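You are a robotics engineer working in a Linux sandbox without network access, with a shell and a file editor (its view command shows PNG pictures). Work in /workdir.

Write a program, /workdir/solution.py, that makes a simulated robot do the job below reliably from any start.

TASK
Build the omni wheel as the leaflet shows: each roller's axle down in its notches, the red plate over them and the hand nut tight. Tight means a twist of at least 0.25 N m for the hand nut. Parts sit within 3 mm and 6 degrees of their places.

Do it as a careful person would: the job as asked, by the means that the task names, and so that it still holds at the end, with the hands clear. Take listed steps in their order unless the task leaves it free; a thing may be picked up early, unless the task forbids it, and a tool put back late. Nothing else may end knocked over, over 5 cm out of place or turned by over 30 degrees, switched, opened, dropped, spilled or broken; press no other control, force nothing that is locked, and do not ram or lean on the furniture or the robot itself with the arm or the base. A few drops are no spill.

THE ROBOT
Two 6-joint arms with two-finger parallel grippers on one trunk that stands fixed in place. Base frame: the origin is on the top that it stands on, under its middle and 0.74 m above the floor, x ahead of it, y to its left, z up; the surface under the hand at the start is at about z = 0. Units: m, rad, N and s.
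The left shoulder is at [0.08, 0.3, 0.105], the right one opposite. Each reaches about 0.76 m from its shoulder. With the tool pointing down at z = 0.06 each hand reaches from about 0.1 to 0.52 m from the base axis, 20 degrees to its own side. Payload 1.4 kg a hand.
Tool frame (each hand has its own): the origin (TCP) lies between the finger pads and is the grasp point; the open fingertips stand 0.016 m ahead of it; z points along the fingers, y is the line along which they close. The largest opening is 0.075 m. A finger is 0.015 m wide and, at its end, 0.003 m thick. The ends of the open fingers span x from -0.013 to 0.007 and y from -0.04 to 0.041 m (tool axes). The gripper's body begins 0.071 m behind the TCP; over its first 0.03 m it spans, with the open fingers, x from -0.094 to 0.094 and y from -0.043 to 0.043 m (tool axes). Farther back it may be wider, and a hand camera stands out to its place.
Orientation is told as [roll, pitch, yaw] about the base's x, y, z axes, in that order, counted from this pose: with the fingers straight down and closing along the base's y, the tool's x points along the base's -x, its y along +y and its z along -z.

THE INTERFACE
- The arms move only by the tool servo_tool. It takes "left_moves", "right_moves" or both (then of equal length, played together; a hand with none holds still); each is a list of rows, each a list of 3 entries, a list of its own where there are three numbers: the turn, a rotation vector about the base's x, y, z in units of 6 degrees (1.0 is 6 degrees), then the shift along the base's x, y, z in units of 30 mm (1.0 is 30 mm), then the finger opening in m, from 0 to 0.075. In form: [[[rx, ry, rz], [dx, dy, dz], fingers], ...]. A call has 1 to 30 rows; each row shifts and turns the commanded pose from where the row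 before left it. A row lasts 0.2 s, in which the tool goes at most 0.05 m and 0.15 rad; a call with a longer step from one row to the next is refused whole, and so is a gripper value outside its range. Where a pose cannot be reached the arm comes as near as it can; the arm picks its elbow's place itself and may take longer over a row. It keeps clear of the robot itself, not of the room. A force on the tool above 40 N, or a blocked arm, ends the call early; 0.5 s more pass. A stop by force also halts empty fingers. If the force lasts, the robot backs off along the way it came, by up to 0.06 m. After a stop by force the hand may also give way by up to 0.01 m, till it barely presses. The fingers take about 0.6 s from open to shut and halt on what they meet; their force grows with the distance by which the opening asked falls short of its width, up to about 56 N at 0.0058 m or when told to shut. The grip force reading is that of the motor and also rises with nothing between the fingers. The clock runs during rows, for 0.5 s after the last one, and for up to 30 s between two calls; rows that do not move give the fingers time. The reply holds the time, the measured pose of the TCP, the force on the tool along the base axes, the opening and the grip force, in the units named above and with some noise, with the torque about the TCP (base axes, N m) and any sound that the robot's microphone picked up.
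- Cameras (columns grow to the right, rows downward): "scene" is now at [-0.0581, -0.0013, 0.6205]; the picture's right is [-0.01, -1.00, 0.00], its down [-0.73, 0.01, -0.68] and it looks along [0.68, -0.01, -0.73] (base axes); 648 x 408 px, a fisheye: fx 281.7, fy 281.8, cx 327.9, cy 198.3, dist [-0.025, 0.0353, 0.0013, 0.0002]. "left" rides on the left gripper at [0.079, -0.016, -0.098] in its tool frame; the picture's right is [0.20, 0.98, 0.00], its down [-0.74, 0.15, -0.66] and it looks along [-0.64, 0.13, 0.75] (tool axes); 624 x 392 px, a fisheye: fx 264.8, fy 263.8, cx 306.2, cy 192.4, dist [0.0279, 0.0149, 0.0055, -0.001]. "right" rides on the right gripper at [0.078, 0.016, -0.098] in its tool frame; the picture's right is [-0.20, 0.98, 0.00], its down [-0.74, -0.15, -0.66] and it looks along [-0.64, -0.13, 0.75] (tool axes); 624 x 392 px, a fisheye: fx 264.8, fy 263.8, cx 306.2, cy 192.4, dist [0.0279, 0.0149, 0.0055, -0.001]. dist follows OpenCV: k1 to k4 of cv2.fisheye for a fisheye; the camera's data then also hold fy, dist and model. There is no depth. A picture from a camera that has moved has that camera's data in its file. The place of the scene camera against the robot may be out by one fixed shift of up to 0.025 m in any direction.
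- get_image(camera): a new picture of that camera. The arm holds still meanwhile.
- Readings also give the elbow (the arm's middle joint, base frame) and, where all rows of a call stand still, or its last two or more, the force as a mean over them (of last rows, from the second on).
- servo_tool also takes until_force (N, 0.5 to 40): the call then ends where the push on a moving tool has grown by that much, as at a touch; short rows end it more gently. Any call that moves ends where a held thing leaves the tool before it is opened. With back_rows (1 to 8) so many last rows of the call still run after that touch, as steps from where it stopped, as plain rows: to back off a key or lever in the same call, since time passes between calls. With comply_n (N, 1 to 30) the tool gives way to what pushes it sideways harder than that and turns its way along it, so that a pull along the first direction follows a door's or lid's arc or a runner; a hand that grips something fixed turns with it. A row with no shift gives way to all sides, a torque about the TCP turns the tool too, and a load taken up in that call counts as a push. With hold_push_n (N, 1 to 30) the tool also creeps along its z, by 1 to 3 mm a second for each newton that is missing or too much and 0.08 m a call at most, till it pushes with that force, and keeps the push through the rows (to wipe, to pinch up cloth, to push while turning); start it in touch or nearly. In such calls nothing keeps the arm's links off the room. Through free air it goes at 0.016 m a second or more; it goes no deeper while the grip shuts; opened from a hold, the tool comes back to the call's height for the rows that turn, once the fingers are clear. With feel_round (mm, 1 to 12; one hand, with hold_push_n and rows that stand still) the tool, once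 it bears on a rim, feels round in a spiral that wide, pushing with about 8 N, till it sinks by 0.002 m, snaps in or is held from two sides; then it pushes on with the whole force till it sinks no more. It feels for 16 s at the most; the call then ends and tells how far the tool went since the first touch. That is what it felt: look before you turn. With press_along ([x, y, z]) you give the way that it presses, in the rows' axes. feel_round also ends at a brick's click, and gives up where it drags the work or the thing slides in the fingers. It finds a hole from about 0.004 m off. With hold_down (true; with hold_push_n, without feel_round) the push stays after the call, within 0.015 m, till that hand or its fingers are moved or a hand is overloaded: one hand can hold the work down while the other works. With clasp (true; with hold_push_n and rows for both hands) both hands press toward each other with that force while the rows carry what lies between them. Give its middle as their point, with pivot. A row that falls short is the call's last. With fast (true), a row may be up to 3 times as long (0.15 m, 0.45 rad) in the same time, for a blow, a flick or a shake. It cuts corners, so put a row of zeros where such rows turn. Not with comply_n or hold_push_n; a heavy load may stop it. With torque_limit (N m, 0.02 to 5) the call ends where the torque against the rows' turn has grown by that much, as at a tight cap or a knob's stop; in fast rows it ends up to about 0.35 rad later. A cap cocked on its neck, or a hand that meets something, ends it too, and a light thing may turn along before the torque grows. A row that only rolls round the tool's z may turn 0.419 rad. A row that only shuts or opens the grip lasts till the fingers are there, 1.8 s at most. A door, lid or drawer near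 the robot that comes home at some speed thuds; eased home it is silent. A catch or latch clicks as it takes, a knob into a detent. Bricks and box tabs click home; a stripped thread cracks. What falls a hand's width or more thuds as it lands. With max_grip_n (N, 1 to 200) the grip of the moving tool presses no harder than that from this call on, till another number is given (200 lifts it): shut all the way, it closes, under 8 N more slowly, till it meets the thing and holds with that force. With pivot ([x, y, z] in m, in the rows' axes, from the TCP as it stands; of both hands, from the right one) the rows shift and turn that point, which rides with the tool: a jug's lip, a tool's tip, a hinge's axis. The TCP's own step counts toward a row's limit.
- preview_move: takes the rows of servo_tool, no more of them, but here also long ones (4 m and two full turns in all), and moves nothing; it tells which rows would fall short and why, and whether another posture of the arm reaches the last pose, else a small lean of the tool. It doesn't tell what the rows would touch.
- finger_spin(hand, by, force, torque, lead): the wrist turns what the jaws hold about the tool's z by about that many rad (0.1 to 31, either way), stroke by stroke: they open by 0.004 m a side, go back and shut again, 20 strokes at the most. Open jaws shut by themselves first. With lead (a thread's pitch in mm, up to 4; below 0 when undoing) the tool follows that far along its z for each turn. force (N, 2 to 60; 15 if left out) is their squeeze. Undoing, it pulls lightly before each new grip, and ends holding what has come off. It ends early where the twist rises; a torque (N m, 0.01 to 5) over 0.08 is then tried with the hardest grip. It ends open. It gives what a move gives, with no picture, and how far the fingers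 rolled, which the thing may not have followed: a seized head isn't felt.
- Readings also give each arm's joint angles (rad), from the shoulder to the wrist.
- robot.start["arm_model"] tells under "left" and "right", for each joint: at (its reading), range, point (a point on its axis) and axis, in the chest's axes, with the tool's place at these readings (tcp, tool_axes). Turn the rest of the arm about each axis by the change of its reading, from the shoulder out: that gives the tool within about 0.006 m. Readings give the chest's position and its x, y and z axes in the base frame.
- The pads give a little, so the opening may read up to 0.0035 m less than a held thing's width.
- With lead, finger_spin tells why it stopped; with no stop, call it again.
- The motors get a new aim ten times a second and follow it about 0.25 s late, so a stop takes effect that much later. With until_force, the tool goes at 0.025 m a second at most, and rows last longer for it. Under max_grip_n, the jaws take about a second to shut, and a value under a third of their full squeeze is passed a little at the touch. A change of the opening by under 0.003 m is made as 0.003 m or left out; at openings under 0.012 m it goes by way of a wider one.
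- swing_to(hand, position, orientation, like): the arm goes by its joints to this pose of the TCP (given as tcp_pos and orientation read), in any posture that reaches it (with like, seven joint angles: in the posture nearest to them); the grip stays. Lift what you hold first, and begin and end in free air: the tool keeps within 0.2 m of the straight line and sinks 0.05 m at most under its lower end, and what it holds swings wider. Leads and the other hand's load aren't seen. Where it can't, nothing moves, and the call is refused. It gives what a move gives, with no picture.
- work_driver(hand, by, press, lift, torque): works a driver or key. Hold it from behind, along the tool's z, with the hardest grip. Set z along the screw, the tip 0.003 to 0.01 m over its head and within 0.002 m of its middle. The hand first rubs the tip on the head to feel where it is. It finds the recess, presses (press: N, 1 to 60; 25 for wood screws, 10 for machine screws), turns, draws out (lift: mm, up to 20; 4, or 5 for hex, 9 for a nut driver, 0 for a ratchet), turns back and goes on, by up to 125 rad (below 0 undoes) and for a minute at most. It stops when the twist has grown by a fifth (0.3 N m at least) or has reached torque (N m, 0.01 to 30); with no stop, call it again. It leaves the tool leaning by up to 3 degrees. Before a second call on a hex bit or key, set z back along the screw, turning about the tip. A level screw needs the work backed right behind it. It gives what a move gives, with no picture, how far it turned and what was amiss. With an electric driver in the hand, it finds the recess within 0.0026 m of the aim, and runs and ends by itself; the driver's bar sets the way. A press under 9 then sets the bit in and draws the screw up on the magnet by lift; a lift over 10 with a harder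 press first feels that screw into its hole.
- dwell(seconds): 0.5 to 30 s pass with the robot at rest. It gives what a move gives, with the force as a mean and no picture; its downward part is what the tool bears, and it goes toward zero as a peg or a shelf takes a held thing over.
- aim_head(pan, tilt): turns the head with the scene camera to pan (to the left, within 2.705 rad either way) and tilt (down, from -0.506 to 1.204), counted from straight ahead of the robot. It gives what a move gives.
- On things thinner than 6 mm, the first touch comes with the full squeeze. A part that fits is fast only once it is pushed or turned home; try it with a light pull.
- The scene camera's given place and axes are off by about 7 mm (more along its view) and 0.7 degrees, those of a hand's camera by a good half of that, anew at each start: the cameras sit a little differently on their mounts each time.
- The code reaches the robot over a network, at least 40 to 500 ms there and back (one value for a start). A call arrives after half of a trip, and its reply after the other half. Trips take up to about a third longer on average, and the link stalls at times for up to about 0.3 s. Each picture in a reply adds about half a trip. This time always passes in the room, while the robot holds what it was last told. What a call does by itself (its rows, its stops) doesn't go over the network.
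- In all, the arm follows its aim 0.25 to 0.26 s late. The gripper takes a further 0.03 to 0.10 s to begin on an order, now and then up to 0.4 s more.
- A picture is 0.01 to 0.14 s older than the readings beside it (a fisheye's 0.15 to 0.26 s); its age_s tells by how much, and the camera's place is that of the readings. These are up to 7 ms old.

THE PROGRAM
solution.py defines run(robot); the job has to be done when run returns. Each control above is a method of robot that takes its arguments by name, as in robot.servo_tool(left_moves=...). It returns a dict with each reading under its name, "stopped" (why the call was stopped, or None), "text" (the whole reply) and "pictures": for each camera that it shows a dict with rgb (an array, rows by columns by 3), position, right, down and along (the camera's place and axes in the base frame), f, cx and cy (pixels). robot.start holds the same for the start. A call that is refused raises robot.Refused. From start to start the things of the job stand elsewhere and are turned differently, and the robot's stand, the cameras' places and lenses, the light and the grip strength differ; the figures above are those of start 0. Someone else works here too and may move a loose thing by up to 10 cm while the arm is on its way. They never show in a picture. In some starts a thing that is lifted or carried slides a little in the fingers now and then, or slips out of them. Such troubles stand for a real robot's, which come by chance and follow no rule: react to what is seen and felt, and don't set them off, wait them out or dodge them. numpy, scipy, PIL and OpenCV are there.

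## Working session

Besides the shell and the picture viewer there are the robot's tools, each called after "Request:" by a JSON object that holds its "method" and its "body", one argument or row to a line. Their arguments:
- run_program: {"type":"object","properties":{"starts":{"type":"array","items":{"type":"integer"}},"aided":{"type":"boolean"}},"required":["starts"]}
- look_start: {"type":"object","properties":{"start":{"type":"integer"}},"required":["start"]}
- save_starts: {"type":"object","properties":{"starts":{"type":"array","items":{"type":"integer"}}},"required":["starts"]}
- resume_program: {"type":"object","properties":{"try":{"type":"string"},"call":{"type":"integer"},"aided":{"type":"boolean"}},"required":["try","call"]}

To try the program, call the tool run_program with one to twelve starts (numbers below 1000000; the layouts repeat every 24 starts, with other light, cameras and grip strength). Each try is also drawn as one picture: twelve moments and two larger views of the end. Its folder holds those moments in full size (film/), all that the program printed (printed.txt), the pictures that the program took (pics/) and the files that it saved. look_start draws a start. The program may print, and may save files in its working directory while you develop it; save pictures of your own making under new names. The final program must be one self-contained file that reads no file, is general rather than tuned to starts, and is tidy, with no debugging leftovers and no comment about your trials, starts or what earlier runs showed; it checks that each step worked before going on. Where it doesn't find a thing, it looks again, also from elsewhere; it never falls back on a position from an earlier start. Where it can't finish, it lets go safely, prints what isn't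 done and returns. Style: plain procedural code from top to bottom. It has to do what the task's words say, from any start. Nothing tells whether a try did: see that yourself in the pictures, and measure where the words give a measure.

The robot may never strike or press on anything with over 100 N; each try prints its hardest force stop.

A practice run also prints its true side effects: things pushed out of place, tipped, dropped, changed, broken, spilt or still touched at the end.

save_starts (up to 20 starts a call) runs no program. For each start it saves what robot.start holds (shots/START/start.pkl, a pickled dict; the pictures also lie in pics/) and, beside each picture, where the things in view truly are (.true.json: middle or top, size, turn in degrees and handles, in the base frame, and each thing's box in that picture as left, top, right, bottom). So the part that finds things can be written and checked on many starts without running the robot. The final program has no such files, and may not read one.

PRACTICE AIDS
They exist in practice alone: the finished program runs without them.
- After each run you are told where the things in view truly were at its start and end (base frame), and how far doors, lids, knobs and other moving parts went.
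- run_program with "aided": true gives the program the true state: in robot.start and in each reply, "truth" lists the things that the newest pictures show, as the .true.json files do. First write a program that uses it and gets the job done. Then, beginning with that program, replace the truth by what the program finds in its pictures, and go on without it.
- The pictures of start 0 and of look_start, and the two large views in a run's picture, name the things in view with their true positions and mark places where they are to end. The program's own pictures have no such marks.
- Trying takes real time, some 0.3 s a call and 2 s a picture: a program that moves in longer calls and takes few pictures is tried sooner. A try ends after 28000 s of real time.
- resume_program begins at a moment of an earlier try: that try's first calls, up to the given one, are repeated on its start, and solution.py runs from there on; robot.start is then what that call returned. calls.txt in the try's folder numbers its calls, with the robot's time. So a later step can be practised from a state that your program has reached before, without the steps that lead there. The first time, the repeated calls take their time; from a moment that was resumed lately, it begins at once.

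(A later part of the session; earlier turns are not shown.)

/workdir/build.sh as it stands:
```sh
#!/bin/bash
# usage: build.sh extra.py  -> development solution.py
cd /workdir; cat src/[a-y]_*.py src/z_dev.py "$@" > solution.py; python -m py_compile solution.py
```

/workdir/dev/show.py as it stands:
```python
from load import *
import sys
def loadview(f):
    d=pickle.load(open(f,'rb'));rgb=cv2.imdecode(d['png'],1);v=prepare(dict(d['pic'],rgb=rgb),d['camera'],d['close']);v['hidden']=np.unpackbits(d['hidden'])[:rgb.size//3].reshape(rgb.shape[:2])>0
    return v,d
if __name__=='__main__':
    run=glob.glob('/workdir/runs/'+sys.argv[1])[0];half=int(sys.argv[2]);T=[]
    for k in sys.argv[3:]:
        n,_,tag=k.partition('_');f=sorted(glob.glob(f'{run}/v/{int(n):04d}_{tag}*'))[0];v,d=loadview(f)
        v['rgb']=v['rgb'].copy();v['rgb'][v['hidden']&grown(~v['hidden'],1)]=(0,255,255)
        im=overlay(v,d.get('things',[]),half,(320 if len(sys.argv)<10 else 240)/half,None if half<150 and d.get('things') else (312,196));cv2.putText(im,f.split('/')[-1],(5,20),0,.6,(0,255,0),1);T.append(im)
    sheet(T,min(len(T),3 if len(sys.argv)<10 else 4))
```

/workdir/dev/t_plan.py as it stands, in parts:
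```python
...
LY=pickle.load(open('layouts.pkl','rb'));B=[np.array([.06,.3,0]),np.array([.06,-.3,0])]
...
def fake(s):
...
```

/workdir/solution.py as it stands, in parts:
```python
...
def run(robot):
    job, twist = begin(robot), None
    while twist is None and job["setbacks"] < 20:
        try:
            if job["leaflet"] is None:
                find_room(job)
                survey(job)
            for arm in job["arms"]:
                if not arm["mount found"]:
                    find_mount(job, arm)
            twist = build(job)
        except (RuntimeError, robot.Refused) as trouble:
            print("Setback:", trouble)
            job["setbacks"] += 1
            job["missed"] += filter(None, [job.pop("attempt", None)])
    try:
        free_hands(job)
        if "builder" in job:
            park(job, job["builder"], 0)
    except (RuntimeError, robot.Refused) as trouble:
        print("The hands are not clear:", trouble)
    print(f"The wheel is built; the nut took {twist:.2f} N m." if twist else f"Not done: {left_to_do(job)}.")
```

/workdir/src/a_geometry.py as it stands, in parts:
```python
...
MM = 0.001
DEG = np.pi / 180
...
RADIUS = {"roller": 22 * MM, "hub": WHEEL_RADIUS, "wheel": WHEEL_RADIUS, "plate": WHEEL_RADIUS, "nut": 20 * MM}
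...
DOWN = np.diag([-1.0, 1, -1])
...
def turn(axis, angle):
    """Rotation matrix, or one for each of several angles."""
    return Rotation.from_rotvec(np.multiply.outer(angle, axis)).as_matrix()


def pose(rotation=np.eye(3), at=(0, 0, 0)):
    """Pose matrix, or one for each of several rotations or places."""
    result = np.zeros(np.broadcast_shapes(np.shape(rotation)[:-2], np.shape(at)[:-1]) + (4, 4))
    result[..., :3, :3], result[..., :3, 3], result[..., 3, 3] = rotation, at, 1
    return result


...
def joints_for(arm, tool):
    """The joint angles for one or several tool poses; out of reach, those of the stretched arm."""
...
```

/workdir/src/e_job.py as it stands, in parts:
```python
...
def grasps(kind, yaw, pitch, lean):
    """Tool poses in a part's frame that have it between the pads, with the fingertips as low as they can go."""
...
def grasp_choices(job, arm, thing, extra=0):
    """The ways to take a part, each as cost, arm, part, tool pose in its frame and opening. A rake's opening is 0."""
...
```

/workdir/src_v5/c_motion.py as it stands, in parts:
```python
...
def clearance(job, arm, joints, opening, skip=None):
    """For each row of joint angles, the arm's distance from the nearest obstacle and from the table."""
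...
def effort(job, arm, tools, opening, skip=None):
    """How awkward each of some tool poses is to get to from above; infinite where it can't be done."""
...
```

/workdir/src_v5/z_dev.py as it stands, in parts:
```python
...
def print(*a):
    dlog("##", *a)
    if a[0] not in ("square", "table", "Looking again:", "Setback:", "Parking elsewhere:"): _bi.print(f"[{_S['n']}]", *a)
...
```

View /workdir/runs/030_start100/film.png

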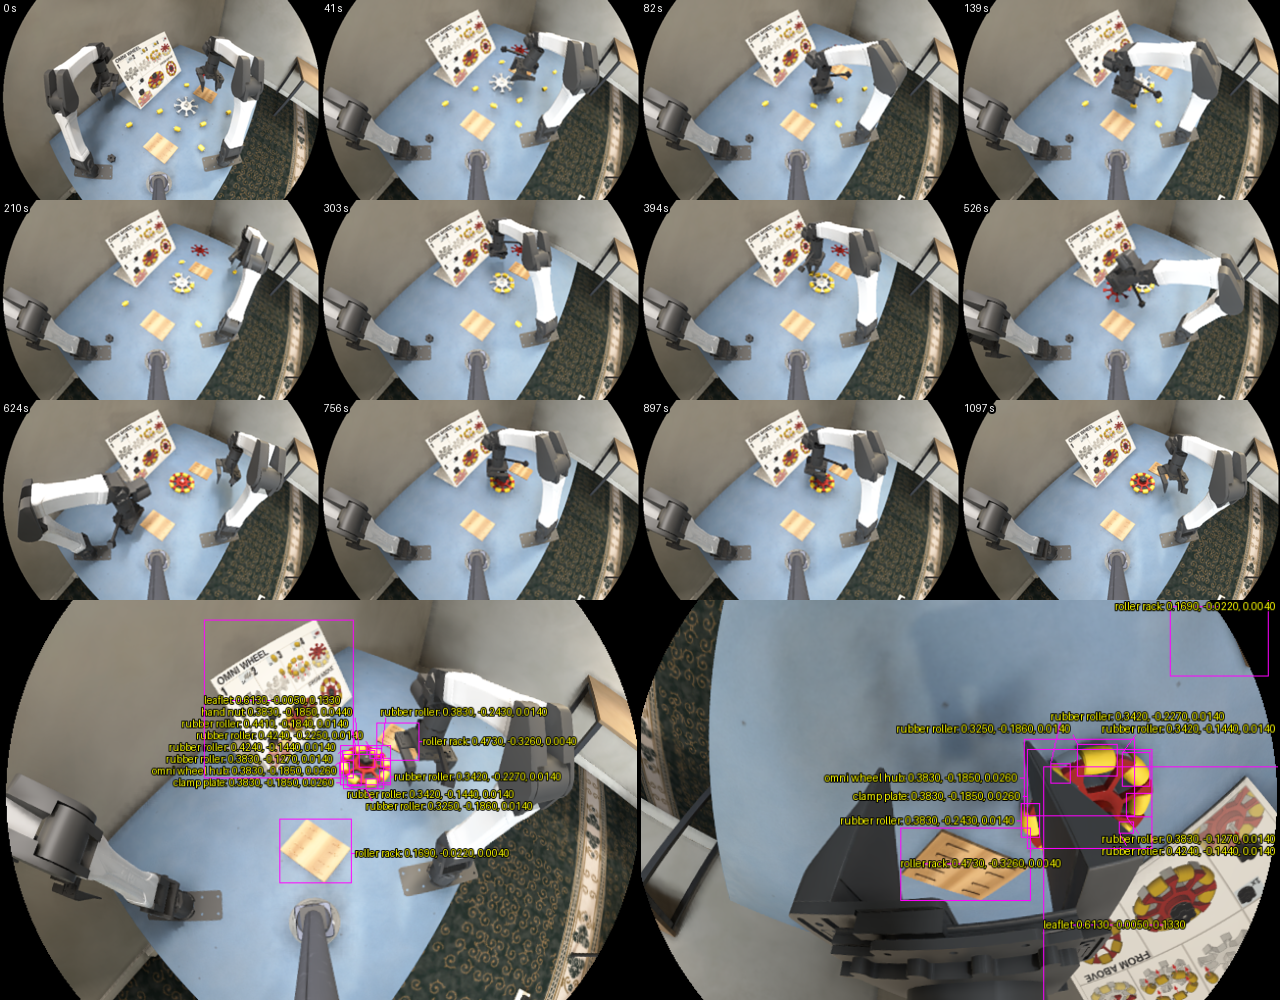

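```bash
cd /workdir; grep -v 'servo_tool$\|get_image$\|preview_move$' runs/030_start100/calls.txt | head; grep -v 'servo_tool$\|get_image$\|preview_move$' runs/030_start101/calls.txt | head; ls runs/030_start101/pics/*.png | sed 's/.*\///; s/.png//' | head -220 | tr '\n' ' '; cat dev/multi.py | head -30
```

```text
1 1.2 s aim_head
2 2.4 s dwell
1 1.3 s aim_head
2 2.5 s dwell
000_left 000_right 000_scene 003_scene 004_scene 006_left 009_right 010_scene 014_right 017_right 021_right 026_right 027_scene 030_right 032_right 037_right 040_right 042_right 045_right 047_right 052_right 053_scene 056_right 058_right 063_right 066_right 068_right 070_right 073_right 075_right 080_right 081_scene 084_right 086_right 091_right 093_right 095_right 098_right 1000_scene 1003_right 1006_right 1007_scene 1009_left 100_right 1010_left 1013_right 1014_scene 1016_left 1018_right 1019_scene 1021_left 1023_right 1024_scene 1027_left 1028_left 1030_right 1031_scene 1034_left 1036_right 1037_scene 1039_left 1041_right 1042_scene 1046_left 1047_left 1049_right 1050_scene 1053_right 1056_right 1057_scene 1059_left 105_right 1060_left 1063_right 1064_scene 1066_left 1068_right 1069_scene 106_scene 1071_left 1073_right 1074_scene 1076_left 1077_left 1079_right 1080_scene 1083_left 1085_right 1086_scene 1088_left 108_right 1090_right 1091_scene 1094_left 1095_left 1097_right 1098_scene 1101_right 1104_right 1105_scene 1107_left 1108_left 1111_right 1112_scene 1114_left 1116_right 1117_scene 1119_left 111_right 1121_right 1122_scene 1124_left 1125_left 1127_right 1128_scene 1131_left 1133_right 1134_scene 1136_left 1138_right 1139_scene 1142_left 1143_left 1145_right 1146_scene 1149_right 1152_right 1153_scene 1155_left 1156_left 1159_right 115_right 1160_scene 1162_left 1164_right 1165_scene 1167_left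 1169_right 1170_scene 1172_left 1173_left 1175_right 1176_scene 1179_left 1181_right 1182_scene 1184_left 1186_right 1187_scene 118_right 1190_left 1191_left 1193_right 1194_scene 1197_right 1200_right 1201_scene 1203_left 1204_left 1207_right 1208_scene 120_right 1210_left 1212_right 1213_scene 1215_left 1217_right 1218_scene 1220_left 1221_left 1223_right 1224_scene 1227_left 1229_right 122_right 1230_scene 1232_left 1234_right 1235_scene 1238_left 1239_left 1241_right 1242_scene 1245_right 1248_right 1249_scene 124_right 1251_left 1252_left 1255_right 1256_scene 1258_left 1260_right 1261_scene 1263_left 1265_right 1266_scene 1268_left 1270_right 1271_scene 1274_left 1276_right 1277_scene 1279_left 1281_right 1282_scene 1285_left 1286_left 1288_right 1289_scene 1292_right 1295_right 1296_scene 1298_left 1299_left 129_right 1302_right 1303_scene 1305_left 1307_right from show import *
T=[]
for a in sys.argv[1:]:
    r,n=a.split(':');n,_,tag=n.partition('_');run=glob.glob(f'/workdir/runs/{r.replace("s","_start")}')[0]
    fs=sorted(glob.glob(f'{run}/v/*_{tag}*'));f=[x for x in fs if int(x.split('/')[-1][:4])<=int(n)][-1];v,d=loadview(f)
    im=overlay(v,d.get('things',[]),312,1,(312,312))[:392];cv2.putText(im,r+' '+f.split('/')[-1],(5,20),0,.6,(0,255,0),2);T.append(im)
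sheet(T,min(len(T),3 if len(T)!=4 else 2))
```

```bash
cd /workdir; ls runs/030_start101/pics/*.png | sed 's/.*\///; s/.png//' | sort -n | awk -F_ '$1>190 && $1<400' | tr '\n' ' '; cat > dev/pics.py <<'E'
import sys,cv2,numpy as np,glob
run=sys.argv[1];T=[]
for n in sys.argv[2:]:
    f=glob.glob(f'/workdir/runs/{run}/pics/{int(n):03d}_*.png')[0];im=cv2.resize(cv2.imread(f),(624,392))
    cv2.putText(im,f.split('/')[-1],(5,20),0,.6,(0,255,0),2);T.append(im)
c=3 if len(T)>4 else 2
T+=[T[0]*0]*(-len(T)%c)
cv2.imwrite('/workdir/dev/m.png',np.vstack([np.hstack(T[i:i+c]) for i in range(0,len(T),c)]))
E
```

```text
192_right 194_right 198_right 199_scene 205_right 209_right 214_right 220_scene 226_right 230_right 234_right 237_right 239_right 241_right 245_right 246_scene 248_right 250_right 256_right 257_scene 260_right 262_right 268_right 269_scene 271_left 272_left 275_right 276_scene 279_right 281_right 287_right 288_scene 290_right 292_scene 295_right 298_right 299_scene 301_left 302_left 305_right 306_scene 308_left 310_right 311_scene 313_right 318_right 319_scene 321_right 326_right 327_scene 330_right 335_right 336_scene 338_left 339_left 342_right 343_scene 346_right 348_right 353_right 354_scene 356_left 357_left 360_right 361_scene 364_left 366_right 367_scene 369_right 371_right 376_right 377_scene 379_left 380_left 383_right 384_scene 387_left 389_right 390_scene 392_left 394_right 395_scene 398_right 
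```

```bash
cd /workdir; python dev/pics.py 030_start101 246 248 250 256 257 260 262 268 281
```

```text
(no output)
```

View /workdir/dev/m.png

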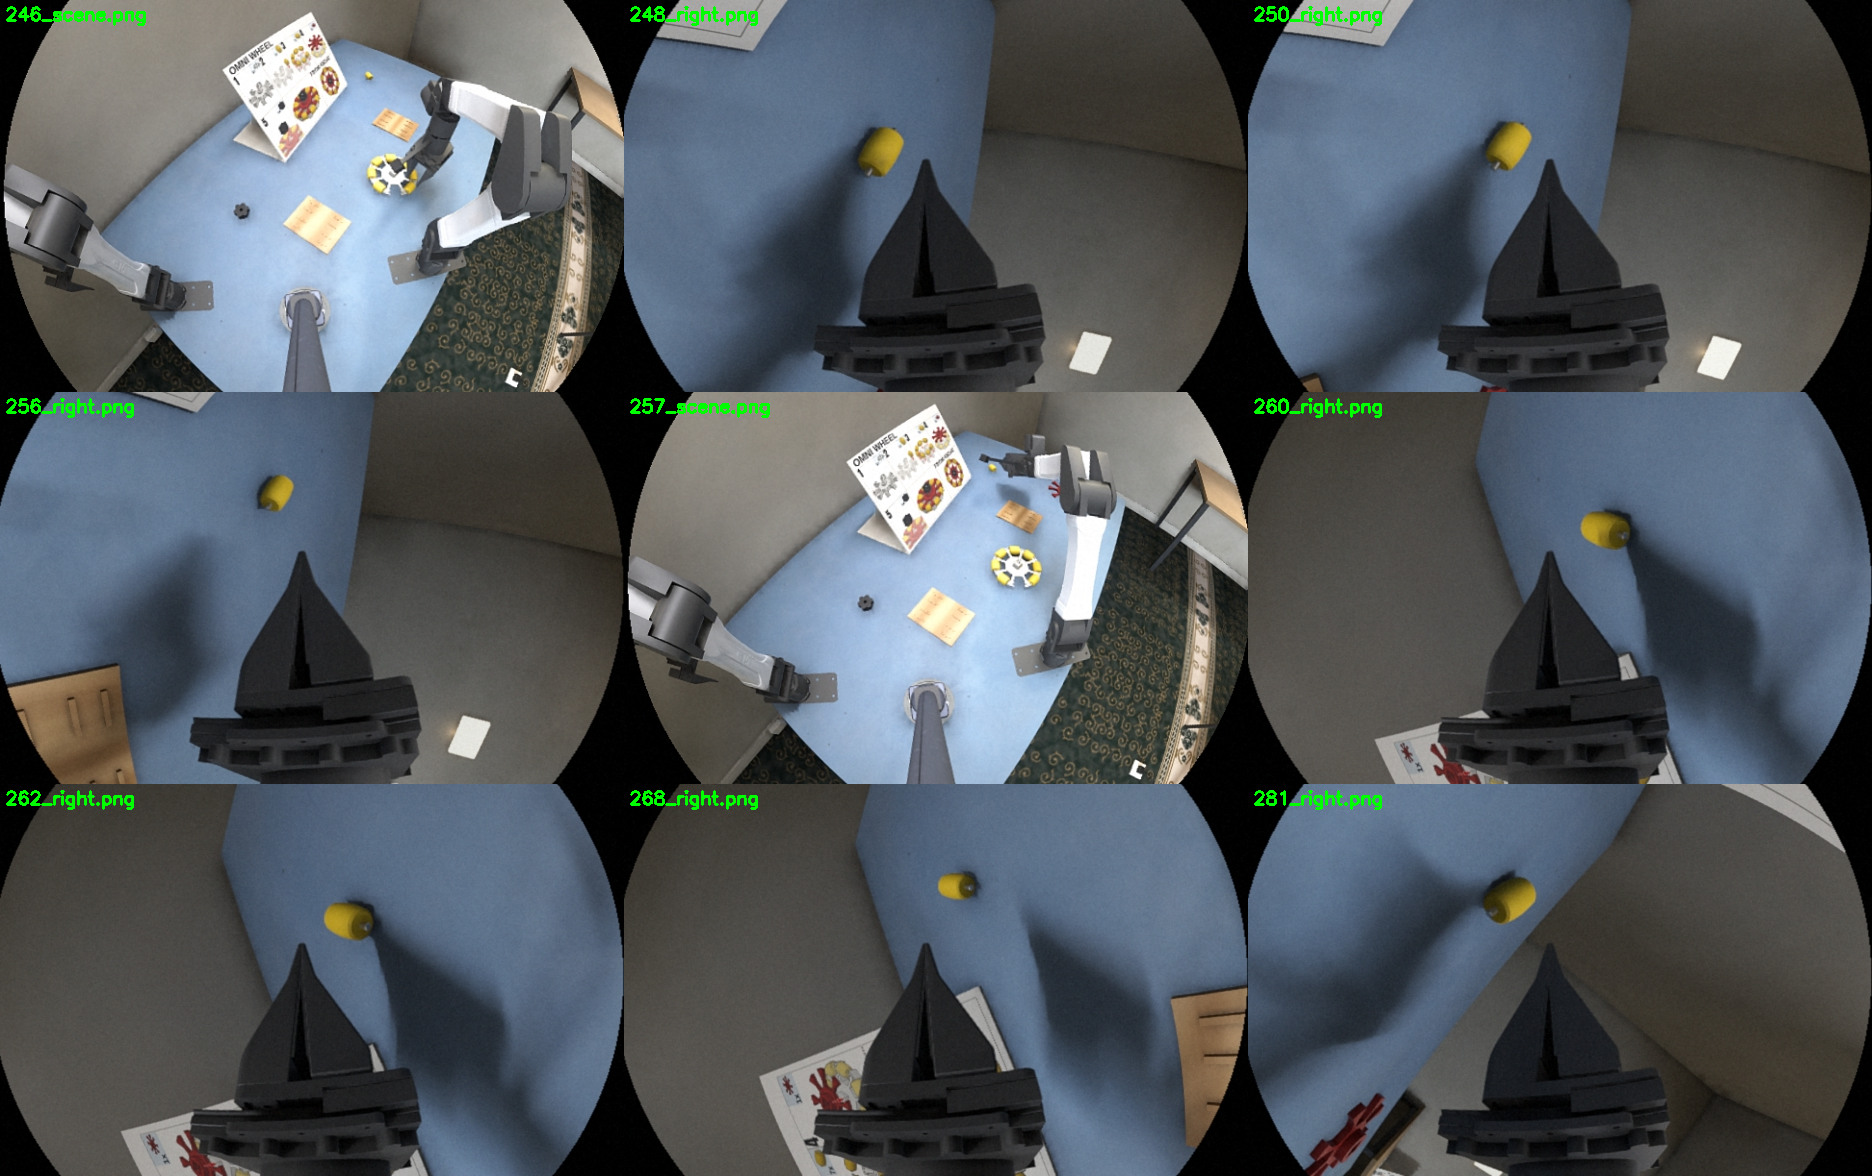

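```bash
cd /workdir; cat src/z_dev.py | cut -c1-170; cat dev/x_res.py; cat dev/x_fault.py
```

```text
import pickle as _pk, time as _tm, traceback as _tb, os as _os, builtins as _bi
np.set_printoptions(precision=1, suppress=True, linewidth=220)
_S = {"n": 0, "truth": [], "pic": 0, "t0": _tm.time(), "seat": []}
_log = open("dbg.txt", "w", buffering=1)
def dlog(*a): _bi.print(f"[{_S['n']}]", *a, file=_log)
def print(*a):
    dlog("##", *a)
    if a[0] not in ("square", "table", "Looking again:", "Setback:", "Parking elsewhere:"): _bi.print(f"[{_S['n']}]", *a)
class _Proxy:
    def __init__(s, r): s._r = r; s.start = r.start; s.Refused = r.Refused
    def __getattr__(s, name):
        def call(**k):
            r = getattr(s._r, name)(**k); _S["n"] += 1
            if name == "get_image": _S["truth"] = r.get("truth", []); _S["pic"] += 1
            elif name == "preview_move": dlog("  > preview", r["text"][-60:])
            else:
                h = "left" if "left_moves" in k or k.get("hand") == "left" else "right"; rows = k.get(h + "_moves", [])
                o = {a: b for a, b in k.items() if "moves" not in a}
                dlog("  >", name[:5], h[0], len(rows), np.sum([x[1] for x in rows], 0) * 30, o or "", "t", r.get("time"), np.array(r[h + "_tcp_pos"]) * 1000, "F", r[h + "
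                     *[l for l in r["text"].split("\n") if l and not l.startswith(("left_", "right_", "left j", "right j", "time", "chest", "head pan"))])
            return r
        return call
def _true(kind, at):
    c = [t for t in _S["truth"] if t["name"].endswith(kind)]
    return min(c, key=lambda t: norm(t["centre"] - at)) if c else None
def _mm(T): v = to_vector(T); return np.r_[v[:3] / MM, v[3:] / DEG]
def _keep(tag, view, **k):
    if KEEP:
        _os.makedirs("v", exist_ok=True)
        pic = {a: view[a] for a in ("f", "fy", "cx", "cy", "dist", "position", "right", "down", "along")}
        _pk.dump(dict(pic=pic, png=cv2.imencode(".png", view["rgb"])[1], camera=view["camera"], close=view["close"], hidden=np.packbits(view["hidden"]), truth=_S["truth"]
def debug(tag, *a):
    if tag == "survey":
        job, view = a; dlog("survey", *[f"{t['kind'][0]}{t['fit']:.2f}{(t['pose'][:2,3]*1000).round()}" for t in filter(None, [job["wheel"]] + job["things"])]); _keep(tag
    elif tag == "mount":
        arm, view, f = a; dlog("mount", arm["name"], round(f["fit"], 2), _mm(inv(tool_of(arm)) @ f["pose"])); _keep(tag, view, arm=arm)
    elif tag == "learn":
        arm, view, f, miss, sur = a; L = arm["landmark"]; t = _true(f["kind"], L[:3, 3])
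        dlog("learn", f["kind"], f"fit {f['fit']:.2f} seen {f['seen']:.2f} sur {sur:.0f} miss", np.r_[miss[:3] / MM, miss[3:] / DEG], "err", arm["errors"] / DEG, "at", _m
        _keep(tag, view, arm=arm, things=[dict(f, pose=L)])
    elif tag == "held":
        arm, view, f, u = a; H = arm["mount"] @ inv(view["camera"]) @ f["pose"]; t = _true(f["kind"], f["pose"][:3, 3])
        dlog("held", f["kind"], f"fit {f['fit']:.2f}/{u['fit']:.2f} seen {f['seen']:.2f}", H[:3, 3] / MM, "axis", H[:3, 0 if f["kind"] == "roller" else 2] / DEG, "was", a
    elif tag == "missing":
        arm, view, t = a; dlog("missing", t["kind"], _mm(t["pose"])); _keep(tag, view, arm=arm, things=[t])
    elif tag == "seat":
        i, view, seat, r = a; _S["seat"].append(f"{i}:{r['fit']:.2f}/{off_seat(view, seat, r['pose'])/MM:.1f}" if r["fit"] else f"{i}:-")
    elif tag == "seats":
        dlog("seats", a[0]["filled"] * 1, *_S["seat"]); _S["seat"] = []
    elif tag == "grasp":
        arm, t, c, hold = a; dlog("grasp", arm["name"], t["kind"], _mm(t["pose"]), round(c, 1), Rotation.from_matrix(hold[:3, :3] @ DOWN).as_euler("ZXY", True))
    elif tag == "line":
        R = tool_of(_S["job"]["builder"])[:3, :3]; dlog("line", a[0] / MM, a[1] @ R / MM, a[2] @ R / DEG)
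    elif tag == "nut":
        job, view, f = a; t = _true("nut", np.zeros(3)); h = _true("hub", np.zeros(3)); dlog("nut", round(f["fit"], 2), _mm(inv(job["wheel"]["pose"]) @ f["pose"]), *[(x["
    elif tag == "put": dlog("put", a[0]["name"], _mm(a[1]), round(a[2], 1))
    elif tag == "down": dlog("down", _mm(a[0]["pose"]))
    elif tag == "mark":
        job = a[0]; _S["job"] = job; dlog("MARK", *a[1:], round(_tm.time() - _S["t0"])); _pk.dump({k: v for k, v in job.items() if k != "robot"}, open(f"job{_S['n']}.pkl"
    else: dlog(tag, *a)
def restore(robot, path):
    job = _pk.load(open(path, "rb")); job["robot"] = _Proxy(robot); _S["job"] = job; _S["n"] = int(path.split("job")[-1][:-4]); return job
KEEP = True
_begin = begin
def begin(robot):
    job = restore(robot._r, "/workdir/runs/026_start30/job179.pkl"); job.setdefault("idle twists", []); return job
def fit_plate(*a): raise SystemExit
_come, _begin, _F = come_over, begin, {}
def begin(robot):
    rng = _F["rng"] = np.random.default_rng(int(robot.start["pictures"]["scene"]["rgb"].sum()))
    _F.update(roller=[int(rng.integers(1, 5)), int(rng.integers(6, 10))], plate=[1], nut=[1], n={})
    return _begin(robot)
def come_over(job, arm, places, costs, height):
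    place = _come(job, arm, places, costs, height)
    kind = arm["held"]["kind"]; n = _F["n"][kind] = _F["n"].get(kind, 0) + 1
    if n in _F[kind]:
        off = _F["rng"].normal(0, 1, 3) * (1, 1, 0) * _F["rng"].choice([0.002, 0.012, 0.025])
        move(job, arm, [pose(at=off) @ tool_of(arm)])
        dlog("## DROP", kind, off / MM)
        set_fingers(job, arm, arm["width"] + 0.006); set_fingers(job, arm, 0)
        move(job, arm, [tool_of(arm)])
    return place
```

```bash
cd /workdir; cat > dev/x_rake.py <<'E'
def fit_plate(*a): raise SystemExit
E
./build.sh dev/x_rake.py; sed -i 's/job\["setbacks"\] < 20/job["setbacks"] < 2/' solution.py
```

```text
(no output)
```

Request:
{"method": "resume_program", "body": {
  "try": "030_start101",
  "call": 246,
  "aided": true
}}

```text
start 101: the program ran to its end; ended at 1164 s after 265 calls; force stops 0; side effects: none; picture: runs/031_start101/film.png
truly, at the start (base frame, m): omni wheel hub middle [0.308, -0.277, 0.026], turned -56.0 degrees; rubber roller middle [0.486, -0.203, 0.012], turned -168.0 degrees; rubber roller middle [0.379, -0.119, 0.012], turned -126.0 degrees; rubber roller middle [0.115, -0.02, 0.012], turned -169.0 degrees; rubber roller middle [0.393, -0.201, 0.012], turned -96.0 degrees; rubber roller middle [0.417, -0.434, 0.012], turned -106.0 degrees; rubber roller middle [0.585, -0.278, 0.012], turned -65.0 degrees; rubber roller middle [0.777, -0.349, 0.012], turned -167.0 degrees; rubber roller middle [0.521, -0.509, 0.012], turned -134.0 degrees; clamp plate middle [0.626, -0.596, 0.009], turned -49.0 degrees; hand nut middle [0.261, 0.122, 0.009], turned 161.0 degrees; roller rack middle [0.508, -0.361, 0.004], turned -45.0 degrees; leaflet middle [0.626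, -0.05, 0.133], turned -37.0 degrees; roller rack middle [0.204, -0.057, 0.004], turned -45.0 degrees
truly, at the end (base frame, m): omni wheel hub middle [0.308, -0.277, 0.026], turned -56.0 degrees; rubber roller middle [0.319, -0.22, 0.014], turned 169.0 degrees; rubber roller middle [0.276, -0.229, 0.014], turned -146.0 degrees; rubber roller middle [0.26, -0.309, 0.014], turned 124.0 degrees; rubber roller middle [0.364, -0.288, 0.014], turned -101.0 degrees; rubber roller middle [0.34, -0.325, 0.014], turned -146.0 degrees; rubber roller middle [0.355, -0.244, 0.014], turned -56.0 degrees; rubber roller middle [0.251, -0.265, 0.014], turned -102.0 degrees; rubber roller middle [0.296, -0.334, 0.014], turned 169.0 degrees; clamp plate middle [0.626, -0.596, 0.009], turned -49.0 degrees; hand nut middle [0.261, 0.122, 0.009], turned 161.0 degrees; roller rack middle [0.501, -0.359, 0.004], turned -41.0 degrees; roller rack middle [0.204, -0.057, 0.004], turned -45.0 degrees; leaflet middle [0.626, -0.05, 0.133], turned -37.0 degrees
```

```bash
cd /workdir; dev/L 031_start101 25 265 'lag\|  > \|survey\|seats\|learn hub' 200 | head -70
```

```text
[26] room 0.2524524779033553 234.99999999999997
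[26] MARK roller 7 312
[27] grasp right roller [ 783. -345.8 11.5 -0. 0.1 11.8] 22.2 [101.6 -56.9 24.2]
[27] grasp right roller [ 783. -345.8 11.5 -0. 0.1 11.8] 17.7 [101.6 -56.9 24.2]
[29] learn roller fit 0.93 seen 1.00 sur 57893 miss [-5.3 -4.9 2.8 2.4 -6.5 0.1] err [ 0.5 -0.9 0.4 0.7 -3.5 4.3] at [ 780.2 -346.9 12.2 0.6 -4.2 12.3] ([0.776, -0.345, 0.012], -166.0, 19)
[36] learn roller fit 0.94 seen 1.00 sur 5 miss [ 2.9 5.5 -2.2 0. 0.2 0.5] err [-0.1 -1. 0.1 0.8 -4.1 4.2] at [ 780.4 -347. 12.2 0.6 -4.2 11.8] ([0.776, -0.342, 0.012], -166.0, 33)
[37] grasp right roller [ 780.4 -347. 12.2 0.6 -4.2 11.8] 26.8 [-104.7 56. -2.5]
[37] grasp right roller [ 780.4 -347. 12.2 0.6 -4.2 11.8] 21.7 [-104.7 56. -2.5]
[40] learn roller fit 0.96 seen 1.00 sur 2 miss [-1.6 1.3 2.8 1. 4.9 -1.2] err [-0.1 -1. 0.2 1.1 -4.3 4.1] at [ 779.8 -347.1 12.3 0.5 -2.7 12.1] ([0.776, -0.342, 0.012], -166.0, 33)
[47] learn roller fit 0.96 seen 1.00 sur 25 miss [ 38.4 -14.2 0. -0.5 5.2 0. ] err [ 0.1 -0.9 0.4 0.9 -4.1 4.1] at [ 775.4 -340.3 12. -0.5 2.7 23.7] ([0.773, -0.333, 0.012], -153.0, 64)
[54] grasp right roller [ 780. -333.9 11.4 -0. 0.1 23.8] 30.5 [-51.3 39.5 -55.5]
[54] grasp right roller [ 780. -333.9 11.4 -0. 0.1 23.8] 25.9 [-51.3 39.5 -55.5]
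[57] learn roller fit 0.94 seen 1.00 sur 3 miss [ 1.7 4.7 1.6 3.6 0.6 -0.2] err [-0.5 -0.8 0.3 1. -3.7 4.6] at [ 774.9 -339.5 12.1 -0.5 3.1 24. ] ([0.773, -0.333, 0.012], -153.0, 64)
[57] grasp right roller [ 774.9 -339.5 12.1 -0.5 3.1 24. ] 25.5 [-50.5 41.9 -58.1]
[59] learn roller fit 0.95 seen 1.00 sur 1 miss [-1.2 0.4 0.6 1.8 0.7 -1.4] err [-0.4 -0.8 0.3 1.1 -3.8 4.8] at [ 774.6 -339.3 12.1 -0.6 3.5 23.7] ([0.773, -0.333, 0.012], -153.0, 64)
[66] learn roller fit 0.81 seen 1.00 sur 31 miss [ 39.5 -27.1 -1. -2. -0.3 -0. ] err [-0.3 -0.7 0.4 0.9 -3.6 4.8] at [ 773.4 -349.8 12. -0.1 -0. 14.5] ([0.777, -0.344, 0.012], -155.0, 9)
[80] grasp right roller [ 784.2 -344.8 11.5 -0. 0.1 16.4] 34.4 [ 15.9 -51.1 -45.8]
[80] grasp right roller [ 784.2 -344.8 11.5 -0. 0.1 16.4] 29.9 [ 15.9 -51.1 -45.8]
[82] learn roller fit 0.96 seen 1.00 sur 7 miss [ 5.7 -0.6 -0.2 0. -3.2 8.6] err [-0.6 -0.6 0.4 0.8 -4. 5. ] at [ 776.5 -351.7 11.9 -0.1 -0.4 20.5] ([0.777, -0.344, 0.012], -155.0, 9)
[82] grasp right roller [ 776.5 -351.7 11.9 -0.1 -0.4 20.5] 29.5 [ 11.5 -50.9 -45.1]
[84] learn roller fit 0.98 seen 1.00 sur 14 miss [ 0.3 -2.9 0.3 3.9 -1.1 2. ] err [-0.8 -0. 1.4 -0.6 -4.8 6. ] at [ 773.8 -356.4 11.9 -0. -0.4 20.7] ([0.777, -0.344, 0.012], -155.0, 9)
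[84] grasp right roller [ 773.8 -356.4 11.9 -0. -0.4 20.7] 29.5 [ 10.6 -50.9 -45.1]
[86] learn roller fit 0.95 seen 1.00 sur 5 miss [-0.1 -1.1 -0.6 0.3 -1.9 1.4] err [-0.8 -0.1 1.6 -0.8 -5. 6.2] at [ 773.5 -357.4 11.8 -0.1 -0.6 21. ] ([0.777, -0.344, 0.012], -155.0, 9)
[93] learn roller fit 0.94 seen 1.00 sur 4 miss [ 3.7 3.3 -1.6 1.1 -0.9 2.5] err [-1.3 -0.1 1.5 -0.9 -6. 6.2] at [ 773. -358.4 11.9 -0.1 -0.6 20.6] ([0.778, -0.341, 0.012], -154.0, 20)
[114] grasp right roller [ 785.4 -341.5 11.5 -0. 0.1 14.6] 43.1 [-74.6 63.7 -32.7]
[114] grasp right roller [ 785.4 -341.5 11.5 -0. 0.1 14.6] 38.6 [-74.6 63.7 -32.7]
[116] learn roller fit 0.99 seen 1.00 sur 1 miss [ 2.1 0.2 -2.8 0. 0.6 1.5] err [-1.5 -0.1 1.5 -1.3 -5.8 6.3] at [ 773.3 -358.5 11.9 -0.1 -0.6 21. ] ([0.778, -0.341, 0.012], -154.0, 20)
[116] grasp right roller [ 773.3 -358.5 11.9 -0.1 -0.6 21. ] 38.2 [-83.1 63.1 -32. ]
[118] learn roller fit 0.97 seen 1.00 sur 1 miss [ 0.6 -1. -1.2 4.2 0.7 0.3] err [-1.5 0. 1.4 -1.5 -5.7 6.3] at [ 773.3 -358.5 11.9 0.1 -0.5 21.1] ([0.778, -0.341, 0.012], -154.0, 20)
[125] learn roller fit 0.99 seen 1.00 sur 4 miss [-0.6 1.6 -1. -2.2 4.3 1.9] err [-1.5 0.1 1.2 -1.6 -5.9 6. ] at [ 773.2 -358.4 11.9 -0. -0.4 21.3] ([0.776, -0.336, 0.012], -152.0, 45)
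[151] grasp right roller [ 783.9 -336.6 11.4 -0. 0.1 21. ] 47.3 [ 63.6 -68.1 -0.1]
[151] grasp right roller [ 783.9 -336.6 11.4 -0. 0.1 21. ] 42.8 [ 63.6 -68.1 -0.1]
[154] learn roller fit 0.98 seen 1.00 sur 6 miss [ 1. 9. 4.4 -1.1 2. 2.2] err [-2.9 -0.2 1.3 -0.7 -5.1 5.6] at [ 773.4 -357.7 11.9 0.1 -0.3 21.8] ([0.776, -0.336, 0.012], -152.0, 45)
[154] grasp right roller [ 773.4 -357.7 11.9 0.1 -0.3 21.8] 42.1 [ 61. -67.8 0.4]
[156] learn roller fit 1.00 seen 1.00 sur 20 miss [-4. -3.6 1.4 4.4 3.4 0.6] err [-2.4 -0. 1.9 -1.2 -4.6 6.2] at [ 772.3 -358. 11.9 0.1 0. 22.3] ([0.776, -0.336, 0.012], -152.0, 45)
[163] learn roller fit 0.99 seen 1.00 sur 137 miss [ 28.6 -17.9 -0.1 -0.6 3.9 0. ] err [-2.3 0. 2.3 -1.6 -4.6 5.9] at [ 759.1 -344.3 12. -0.9 2.1 45.6] ([0.767, -0.323, 0.012], -130.0, 99)
[177] grasp right roller [ 773.9 -323.4 11.6 0. -0. 58.8] 34.5 [-26. -51.1 -45.7]
[177] grasp right roller [ 773.9 -323.4 11.6 0. -0. 58.8] 30.0 [-26. -51.1 -45.7]
[179] learn roller fit 0.99 seen 1.00 sur 1 miss [ 2.2 -0.1 0.7 -0.2 2. -1.4] err [-2.5 0.3 2. -1.6 -4.3 5.9] at [ 760.2 -343.6 12. -1.2 2.7 45. ] ([0.767, -0.323, 0.012], -130.0, 99)
[179] grasp right roller [ 760.2 -343.6 12. -1.2 2.7 45. ] 45.2 [-26.6 -36.5 -54. ]
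[181] learn roller fit 0.95 seen 1.00 sur 6 miss [-1.8 -2.8 -0.8 -2.4 1.3 -0.3] err [-2. 0.2 1.9 -1.4 -3.9 5.9] at [ 761.1 -343.1 11.9 -1.3 3. 45.4] ([0.767, -0.323, 0.012], -130.0, 99)
[188] learn roller fit 0.89 seen 1.00 sur 44 miss [ 23. -26.4 -1. -3. 1.6 0. ] err [-2.1 0.2 2. -1.7 -3.9 5.6] at [ 749.8 -334.3 12. -0.5 0. 57.7] ([0.756, -0.316, 0.012], -118.0, 154)
[189] grasp right roller [ 763.9 -317.3 11.8 0. -0. 64.7] 32.8 [ 44.2 -47.7 17.2]
[189] grasp right roller [ 763.9 -317.3 11.8 0. -0. 64.7] 27.7 [ 44.2 -47.7 17.2]
[191] learn roller fit 0.96 seen 1.00 sur 2 miss [ 4.1 -2.1 -0.6 4.1 0.2 2. ] err [-2.4 0.5 1.6 -1.7 -3.9 5.5] at [ 752.6 -333.8 12. 0.1 0.2 59.1] ([0.756, -0.316, 0.012], -118.0, 154)
[191] ## Setback: the right hand can't get at the roller
[200] room 0.4303222669753987 230.0
[200] MARK roller 7 640
[201] grasp right roller [ 762.5 -316.4 11.5 0. -0. 63.7] 25.8 [-156.9 55. -0. ]
[201] grasp right roller [ 762.5 -316.4 11.5 0. -0. 63.7] 21.3 [-156.9 55. -0. ]
[203] learn roller fit 0.98 seen 1.00 sur 98890 miss [-14.5 -3.5 5.8 0.2 0.9 -0. ] err [-1.1 -1.3 1.6 -0.3 -2.8 5.1] at [ 758.3 -325.3 14.3 -0. 0.1 60. ] ([0.756, -0.316, 0.012], -118.0, 154)
[203] grasp right roller [ 758.3 -325.3 14.3 -0. 0.1 60. ] 29.1 [-153.8 55.1 0.1]
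[205] learn roller fit 0.95 seen 1.00 sur 30 miss [-3.5 -1.8 2.9 2.4 5.2 -0.1] err [-0.7 -1.2 1.7 -0.1 -2.8 5.1] at [ 758.3 -326.9 12.8 -1.6 3.5 55.8] ([0.756, -0.316, 0.012], -118.0, 154)
[212] learn roller fit 0.99 seen 1.00 sur 65 miss [ 19. -26.6 -2.8 -1. 5.3 0. ] err [-0.8 -1.2 1.8 -0.6 -2.8 4.9] at [ 744.3 -317.1 11.9 -2.2 3.3 67.7] ([0.743, -0.309, 0.012], -110.0, 135)
[219] grasp right roller [ 748.8 -309.3 11.5 -0. 0. 73.3] 26.3 [-75. 0. -50.]
[219] grasp right roller [ 748.8 -309.3 11.5 -0. 0. 73.3] 21.8 [-75. 0. -50.]
[222] learn roller fit 0.92 seen 1.00 sur 1 miss [ 1.5 -0.3 3.3 -2.5 -1.1 1.5] err [-1.1 -0.8 1.8 -0.3 -2.8 4.9] at [ 744.3 -317.2 11.9 -2. 2.9 68.2] ([0.743, -0.309, 0.012], -110.0, 135)
[222] grasp right roller [ 744.3 -317.2 11.9 -2. 2.9 68.2] 20.8 [-60. -10. -50.]
[224] learn roller fit 0.93 seen 1.00 sur 0 miss [-0.2 -0.1 0.2 2.3 -0.3 0.6] err [-1.1 -0.8 1.8 -0.3 -2.8 4.9] at [ 744.3 -317.2 12. -1.9 2.9 68.4] ([0.743, -0.309, 0.012], -110.0, 135)
[226] learn roller fit 0.90 seen 1.00 sur 1 miss [-0.3 0. -0. 2.8 -0.3 -1.7] err [-1. -0.8 1.8 -0.3 -2.9 5. ] at [ 744.3 -317.2 12. -1.9 2.9 68. ] ([0.743, -0.309, 0.012], -110.0, 135)
[231] held roller fit 0.95/1.00 seen 0.84 [ 2.8 0.4 12.8] axis [-25.6 48. 17.9] was [ 1.8 1.2 13.7] at [ 721.6 -316.5 52.4] ([0.721, -0.309, 0.052], -110.0, 135)
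[231] put right [ 480. -220. 12. 0. 0. 30.] 1.3
[233] down [ 481.4 -218.6 9.4 -0.1 -0.1 29.9]
[237] grasp right roller [ 485.6 -213.2 12. 0. -0. 24.6] 5.3 [-0. 0. 0.]
[237] grasp right roller [ 485.6 -213.2 12. 0. -0. 24.6] 0.8 [-0. 0. 0.]
[239] learn roller fit 0.97 seen 1.00 sur 23749 miss [-5.9 -2.2 1.7 -0.9 1.5 0. ] err [-1. -0.7 1.7 -0.6 -2.7 5.1] at [ 482.4 -217.5 12.2 -0. 0.1 32.2] ([0.48, -0.215, 0.012], -146.0, 135)
[239] grasp right roller [ 482.4 -217.5 12.2 -0. 0.1 32.2] 0.0 [-0. 0. 0.]
[241] learn roller fit 0.96 seen 1.00 sur 2 miss [-0.3 0.3 1.7 -3. -0.3 0.6] err [-1. -0.5 1.8 -0.7 -2.6 4.9] at [ 481.9 -217.3 12.6 -0.1 0. 32.3] ([0.48, -0.215, 0.012], -146.0, 135)
[243] learn roller fit 0.99 seen 1.00 sur 1 miss [-0.6 0.3 0.9 3. 0.4 0.1] err [-1.1 -0.4 1.8 -0.7 -2.6 5. ] at [ 481.7 -217.2 12.7 -0. 0. 32.4] ([0.48, -0.215, 0.012], -146.0, 135)
[248] held roller fit 0.93/1.00 seen 0.60 [-3.5 0.3 8.3] axis [-57.3 0.7 -2.1] was [-4.7 -0.5 8.4] at [ 480.9 -216.2 61.9] ([0.478, -0.215, 0.061], -146.0, 135)
```

```bash
cd /workdir/dev; head -20 load.py | cut -c1-160; cat t_plan.py | cut -c1-200 | head -30; python - <<'E'
import pickle,numpy as np
L=pickle.load(open('layouts.pkl','rb'))
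print(type(L), list(L)[:3] if isinstance(L,dict) else len(L)); x=L[0]; print(type(x), str(x)[:400])
E
```

```text
import glob,pickle,time
exec(compile(''.join(open(f).read() for f in sorted(glob.glob('/workdir/src/[a-y]_*.py'))),'/workdir/dev/all.py','exec'))
open('/workdir/dev/all.py','w').write(''.join(open(f).read() for f in sorted(glob.glob('/workdir/src/[a-y]_*.py'))))
np.set_printoptions(precision=1,suppress=True,linewidth=200)

def overlay(v,things,half=110,z=2.2,centre=None):
    P=[in_picture(v,t['pose'],*outline_of(t['kind'])(apply(inv(t['pose']),v['camera'][:3,3]))) for t in things]
    u=(P[0][0].mean(0) if centre is None else np.array(centre))-half
    im=cv2.warpAffine(v['rgb'][:,:,::-1].copy(),np.float32([[z,0,-u[0]*z],[0,z,-u[1]*z]]),(int(2*half*z),)*2,flags=cv2.INTER_CUBIC)
    for t,(px,n) in zip(things,P):
        o,f=find_edges(v[t['kind']],px,n,1.5);h=sample(v['hidden'],px,1)>0
        for p,ok,hh in zip(px,(abs(o)<.7)&(f>3.2),h): cv2.circle(im,tuple(((p-u)*z).round().astype(int)),1,(255,0,0) if hh else (0,200,0) if ok else (255,0,255)
    return im
def sheet(T,cols,name='m.png'):
    T=list(T)+[T[0]*0]*(-len(T)%cols);cv2.imwrite('/workdir/dev/'+name,np.vstack([np.hstack(T[k:k+cols]) for k in range(0,len(T),cols)]))
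def load_view(f):
    d=pickle.load(open(f,'rb'))
    v=prepare(dict(d['pic'],rgb=cv2.imdecode(d['png'],1)),d['camera'],d['close'])
    v['hidden']=np.unpackbits(d['hidden'])[:v['hidden'].size].reshape(v['hidden'].shape)>0
    return d,v
from load import *
import os,builtins
LY=pickle.load(open('layouts.pkl','rb'));B=[np.array([.06,.3,0]),np.array([.06,-.3,0])]
if not os.path.exists('leaf.pkl'):
    LF={}
    for s in range(24):
        c=pickle.load(open(f'../shots/{s}/start.pkl','rb'))['pictures']['scene'];v=prepare(c,stated_camera(c));v['camera']=true_head_camera(v,B)
        L=find_leaflet(v);v['hidden']=leaflet_mask(v,L);LF[s]=(L,find_table(v,L))
    pickle.dump(LF,open('leaf.pkl','wb'))
LF=pickle.load(open('leaf.pkl','rb'))
def fake(s):
    job=begin(None);job['leaflet'],job['edges']=LF[s]
    for a in job['arms']: a.update(read=pose(turn(Z,70*DEG*a['side']),a['base'])@pose(DOWN,(.25,0,.1)),width=.075)
    for t in LY[s]:
        k=t['name'].split()[-1]
        if k in RADIUS:
            th=dict(kind=k,pose=pose(turn(Z,t['yaw']*DEG),[*t['centre'][:2],t['centre'][2] if k=='roller' else 0]),fit=1,seen=1)
            if k=='hub': job['wheel']=th
            else: job['things'].append(th)
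    for a,b in zip(job['arms'],(70,20)):
        angle, reach = combinations(np.arange(-60, 131, 10) * DEG, [0.2, 0.25, 0.3])
        tools = pose(turn(Z, angle * a["side"]), a["base"]) @ pose(DOWN, np.c_[reach, 0 * reach, 0*reach+.1])
        a['read']=tools[np.argmin(4 * effort(job, a, raised(tools, -HOVER / 2), WIDE_OPEN) + 1.5 * abs(angle - b*DEG))]
    job['builder']=job['arms'][1];return job
def seats(job):
    arm=job['builder'];hold=grasps('roller',*np.zeros((3,1)))[0];arm['held']=dict(kind='roller',pose=inv(hold))
    index, flip, lean = combinations(np.arange(8), [0, np.pi], np.array([0, -10, 10, -18, 18]) * DEG)
    tools=job['wheel']['pose']@seat_of(index) @ pose(turn(Z, flip) @ turn(X, lean))@hold
    c=(abs(lean)/(6*DEG)+effort(dict(job,things=[]),arm,tools,.03,job['wheel'])).reshape(8,-1).min(1);arm['held']=None;return c
def nutrange(job):
<class 'dict'> [0, 1, 2]
<class 'list'> [{'name': 'omni wheel hub', 'centre': [0.162, -0.098, 0.026], 'size': [0.128, 0.128, 0.052], 'yaw': 165.0, 'tilt': 0, 'foot_top_z': [0.0, 0.052]}, {'name': 'rubber roller', 'centre': [0.183, 0.206, 0.012], 'size': [0.042, 0.024, 0.024], 'yaw': -128.0, 'tilt': 0, 'foot_top_z': [0.0, 0.024]}, {'name': 'rubber roller', 'centre': [0.078, 0.095, 0.012], 'size': [0.042, 0.024, 0.024], 'yaw': -33.0, 'til
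```

```bash
cd /workdir/dev; sed -n '1,24p' t_plan.py > fake.py; cat > t_far.py <<'E'
from fake import *
for s in range(24):
    o=[]
    for t in LY[s]:
        k=t['name'].split()[-1]
        if k in RADIUS:
            r=min(norm(np.array(t['centre'][:2])-b[:2]) for b in B)
            if r>.58: o.append(f"{k}{r:.3f}")
    n=sum(t['name'].endswith('roller') for t in LY[s])
    if o or n<8: print(s,n,*o)
job=fake(5);arm=job['builder'];job['things']=[]
for ang in range(0,91,15):
    for r in np.arange(.75,.6,-.004):
        th=dict(kind='roller',pose=pose(turn(Z,(ang-10)*DEG),arm['base']+turn(Z,-10*DEG)@X*r+.012*Z),fit=1,seen=1)
        c=[c for c in grasp_choices(job,arm,th) if c[4]]
        if c:
            b=min(c,key=lambda c:c[0]);print(ang,round(r,3),round(b[0],1),Rotation.from_matrix(b[3][:3,:3]@DOWN).as_euler('ZXY',True));break
E
python t_far.py | head -40
```

```text
1 8 plate0.608
3 8 roller0.649
4 8 plate0.617
5 8 roller0.719 plate0.639
6 8 plate0.629
7 8 roller0.590
9 8 plate0.615
11 8 plate0.682
12 8 plate0.619
15 8 plate0.638
16 8 plate0.586
17 8 roller0.690 roller0.636
18 8 plate0.672
19 8 plate0.643
20 8 plate0.612
23 8 plate0.683
0 0.686 12.8 [ 15. -10. -50.]
15 0.686 9.3 [ -0. -10. -50.]
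30 0.686 12.8 [-15. -10. -50.]
45 0.686 13.3 [-30. -10. -50.]
60 0.686 13.7 [-45. -10. -50.]
75 0.686 14.0 [-60. -10. -50.]
90 0.686 14.2 [-75. -10. -50.]
```

```bash
cd /workdir/dev; cat > t_far2.py <<'E'
from fake import *
job=fake(5);arm=job['builder'];job['things']=[]
rs=np.arange(.66,.76,.002)
print('lean pitch: best yaw reach, roller middle in tool')
for lean in (0,-10,-15,-20,-25,-30,-35,-40,20,30):
  for pitch in (-50,-54,-58,-62,-66):
    best=None
    for yaw in range(-45,46,15):
        h=grasps('roller',*np.array([[yaw],[pitch],[lean]])*DEG)[0]
        P=pose(turn(Z,-10*DEG),arm['base']+np.outer(rs,turn(Z,-10*DEG)@X)+.012*Z)
        e=effort(job,arm,P@h,.038)
        if np.isfinite(e).any():
            r=rs[np.isfinite(e)].max()
            if best is None or r>best[0]: best=(round(r,3),yaw,inv(h)[:3,3]/MM,round(clearance(job,arm,joints_for(arm,P[:1]@h),.038)[1][0]/MM,1))
    if best: print(lean,pitch,*best)
E
python t_far2.py | head -50
```

```text
lean pitch: best yaw reach, roller middle in tool
0 -50 0.684 0 [-2.5  0.   9.7] -1.4
-10 -50 0.688 15 [ 0.2  1.1 12. ] -0.6
-15 -50 0.692 15 [ 1.3  2.  12.9] -0.4
-20 -50 0.696 30 [ 2.3  3.2 13.7] -0.4
-25 -50 0.706 30 [ 3.   4.5 14.3] -0.4
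-30 -50 0.714 30 [ 3.4  6.  14.7] -0.6
-35 -50 0.722 30 [ 3.7  7.5 14.8] -0.9
-40 -50 0.73 45 [ 3.6  8.9 14.8] -1.4
20 -50 0.696 -15 [ 2.3 -3.2 13.7] 3.5
20 -54 0.71 -15 [ 2.6 -3.2 13.2] 1.0
30 -50 0.714 -30 [ 3.4 -6.  14.7] 3.5
30 -54 0.724 -30 [ 3.9 -6.  14.1] 3.5
```

```bash
cd /workdir; awk '$2>385 && $2<560 && $4=="get_image" {printf "%s(%d) ", $1,$2}' runs/030_start100/calls.txt; echo;  ls runs/030_start100/pics/*.png | sed 's/.*\///; s/.png//' | sort -n | awk -F_ '$1>215 && $1<330' | tr '\n' ' '
```

```text
211(386) 214(395) 216(398) 218(400) 220(405) 224(410) 227(420) 230(432) 231(432) 233(441) 235(444) 241(455) 245(469) 248(480) 250(484) 253(497) 254(498) 256(508) 258(510) 263(520) 270(536) 272(544) 274(546) 278(554) 279(555) 281(558) 
217_right 221_right 228_scene 234_right 238_right 242_right 246_right 248_right 250_right 252_right 256_right 260_right 263_right 264_scene 266_right 268_right 274_scene 278_right 282_right 284_right 287_right 288_scene 290_right 292_right 297_right 305_scene 307_right 309_right 313_right 314_right 316_right 318_right 320_right 323_right 324_right 326_right 328_right 
```

```bash
cd /workdir; python dev/pics.py 030_start100 266 268 274 290 292 297; sed -n '233,241p' runs/030_start100/calls.txt
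```

```text
233 441.7 s get_image
234 444.0 s servo_tool
235 444.1 s get_image
236 447.2 s servo_tool
237 448.4 s servo_tool
238 451.2 s servo_tool
239 452.4 s servo_tool
240 455.1 s servo_tool
241 455.3 s get_image
```

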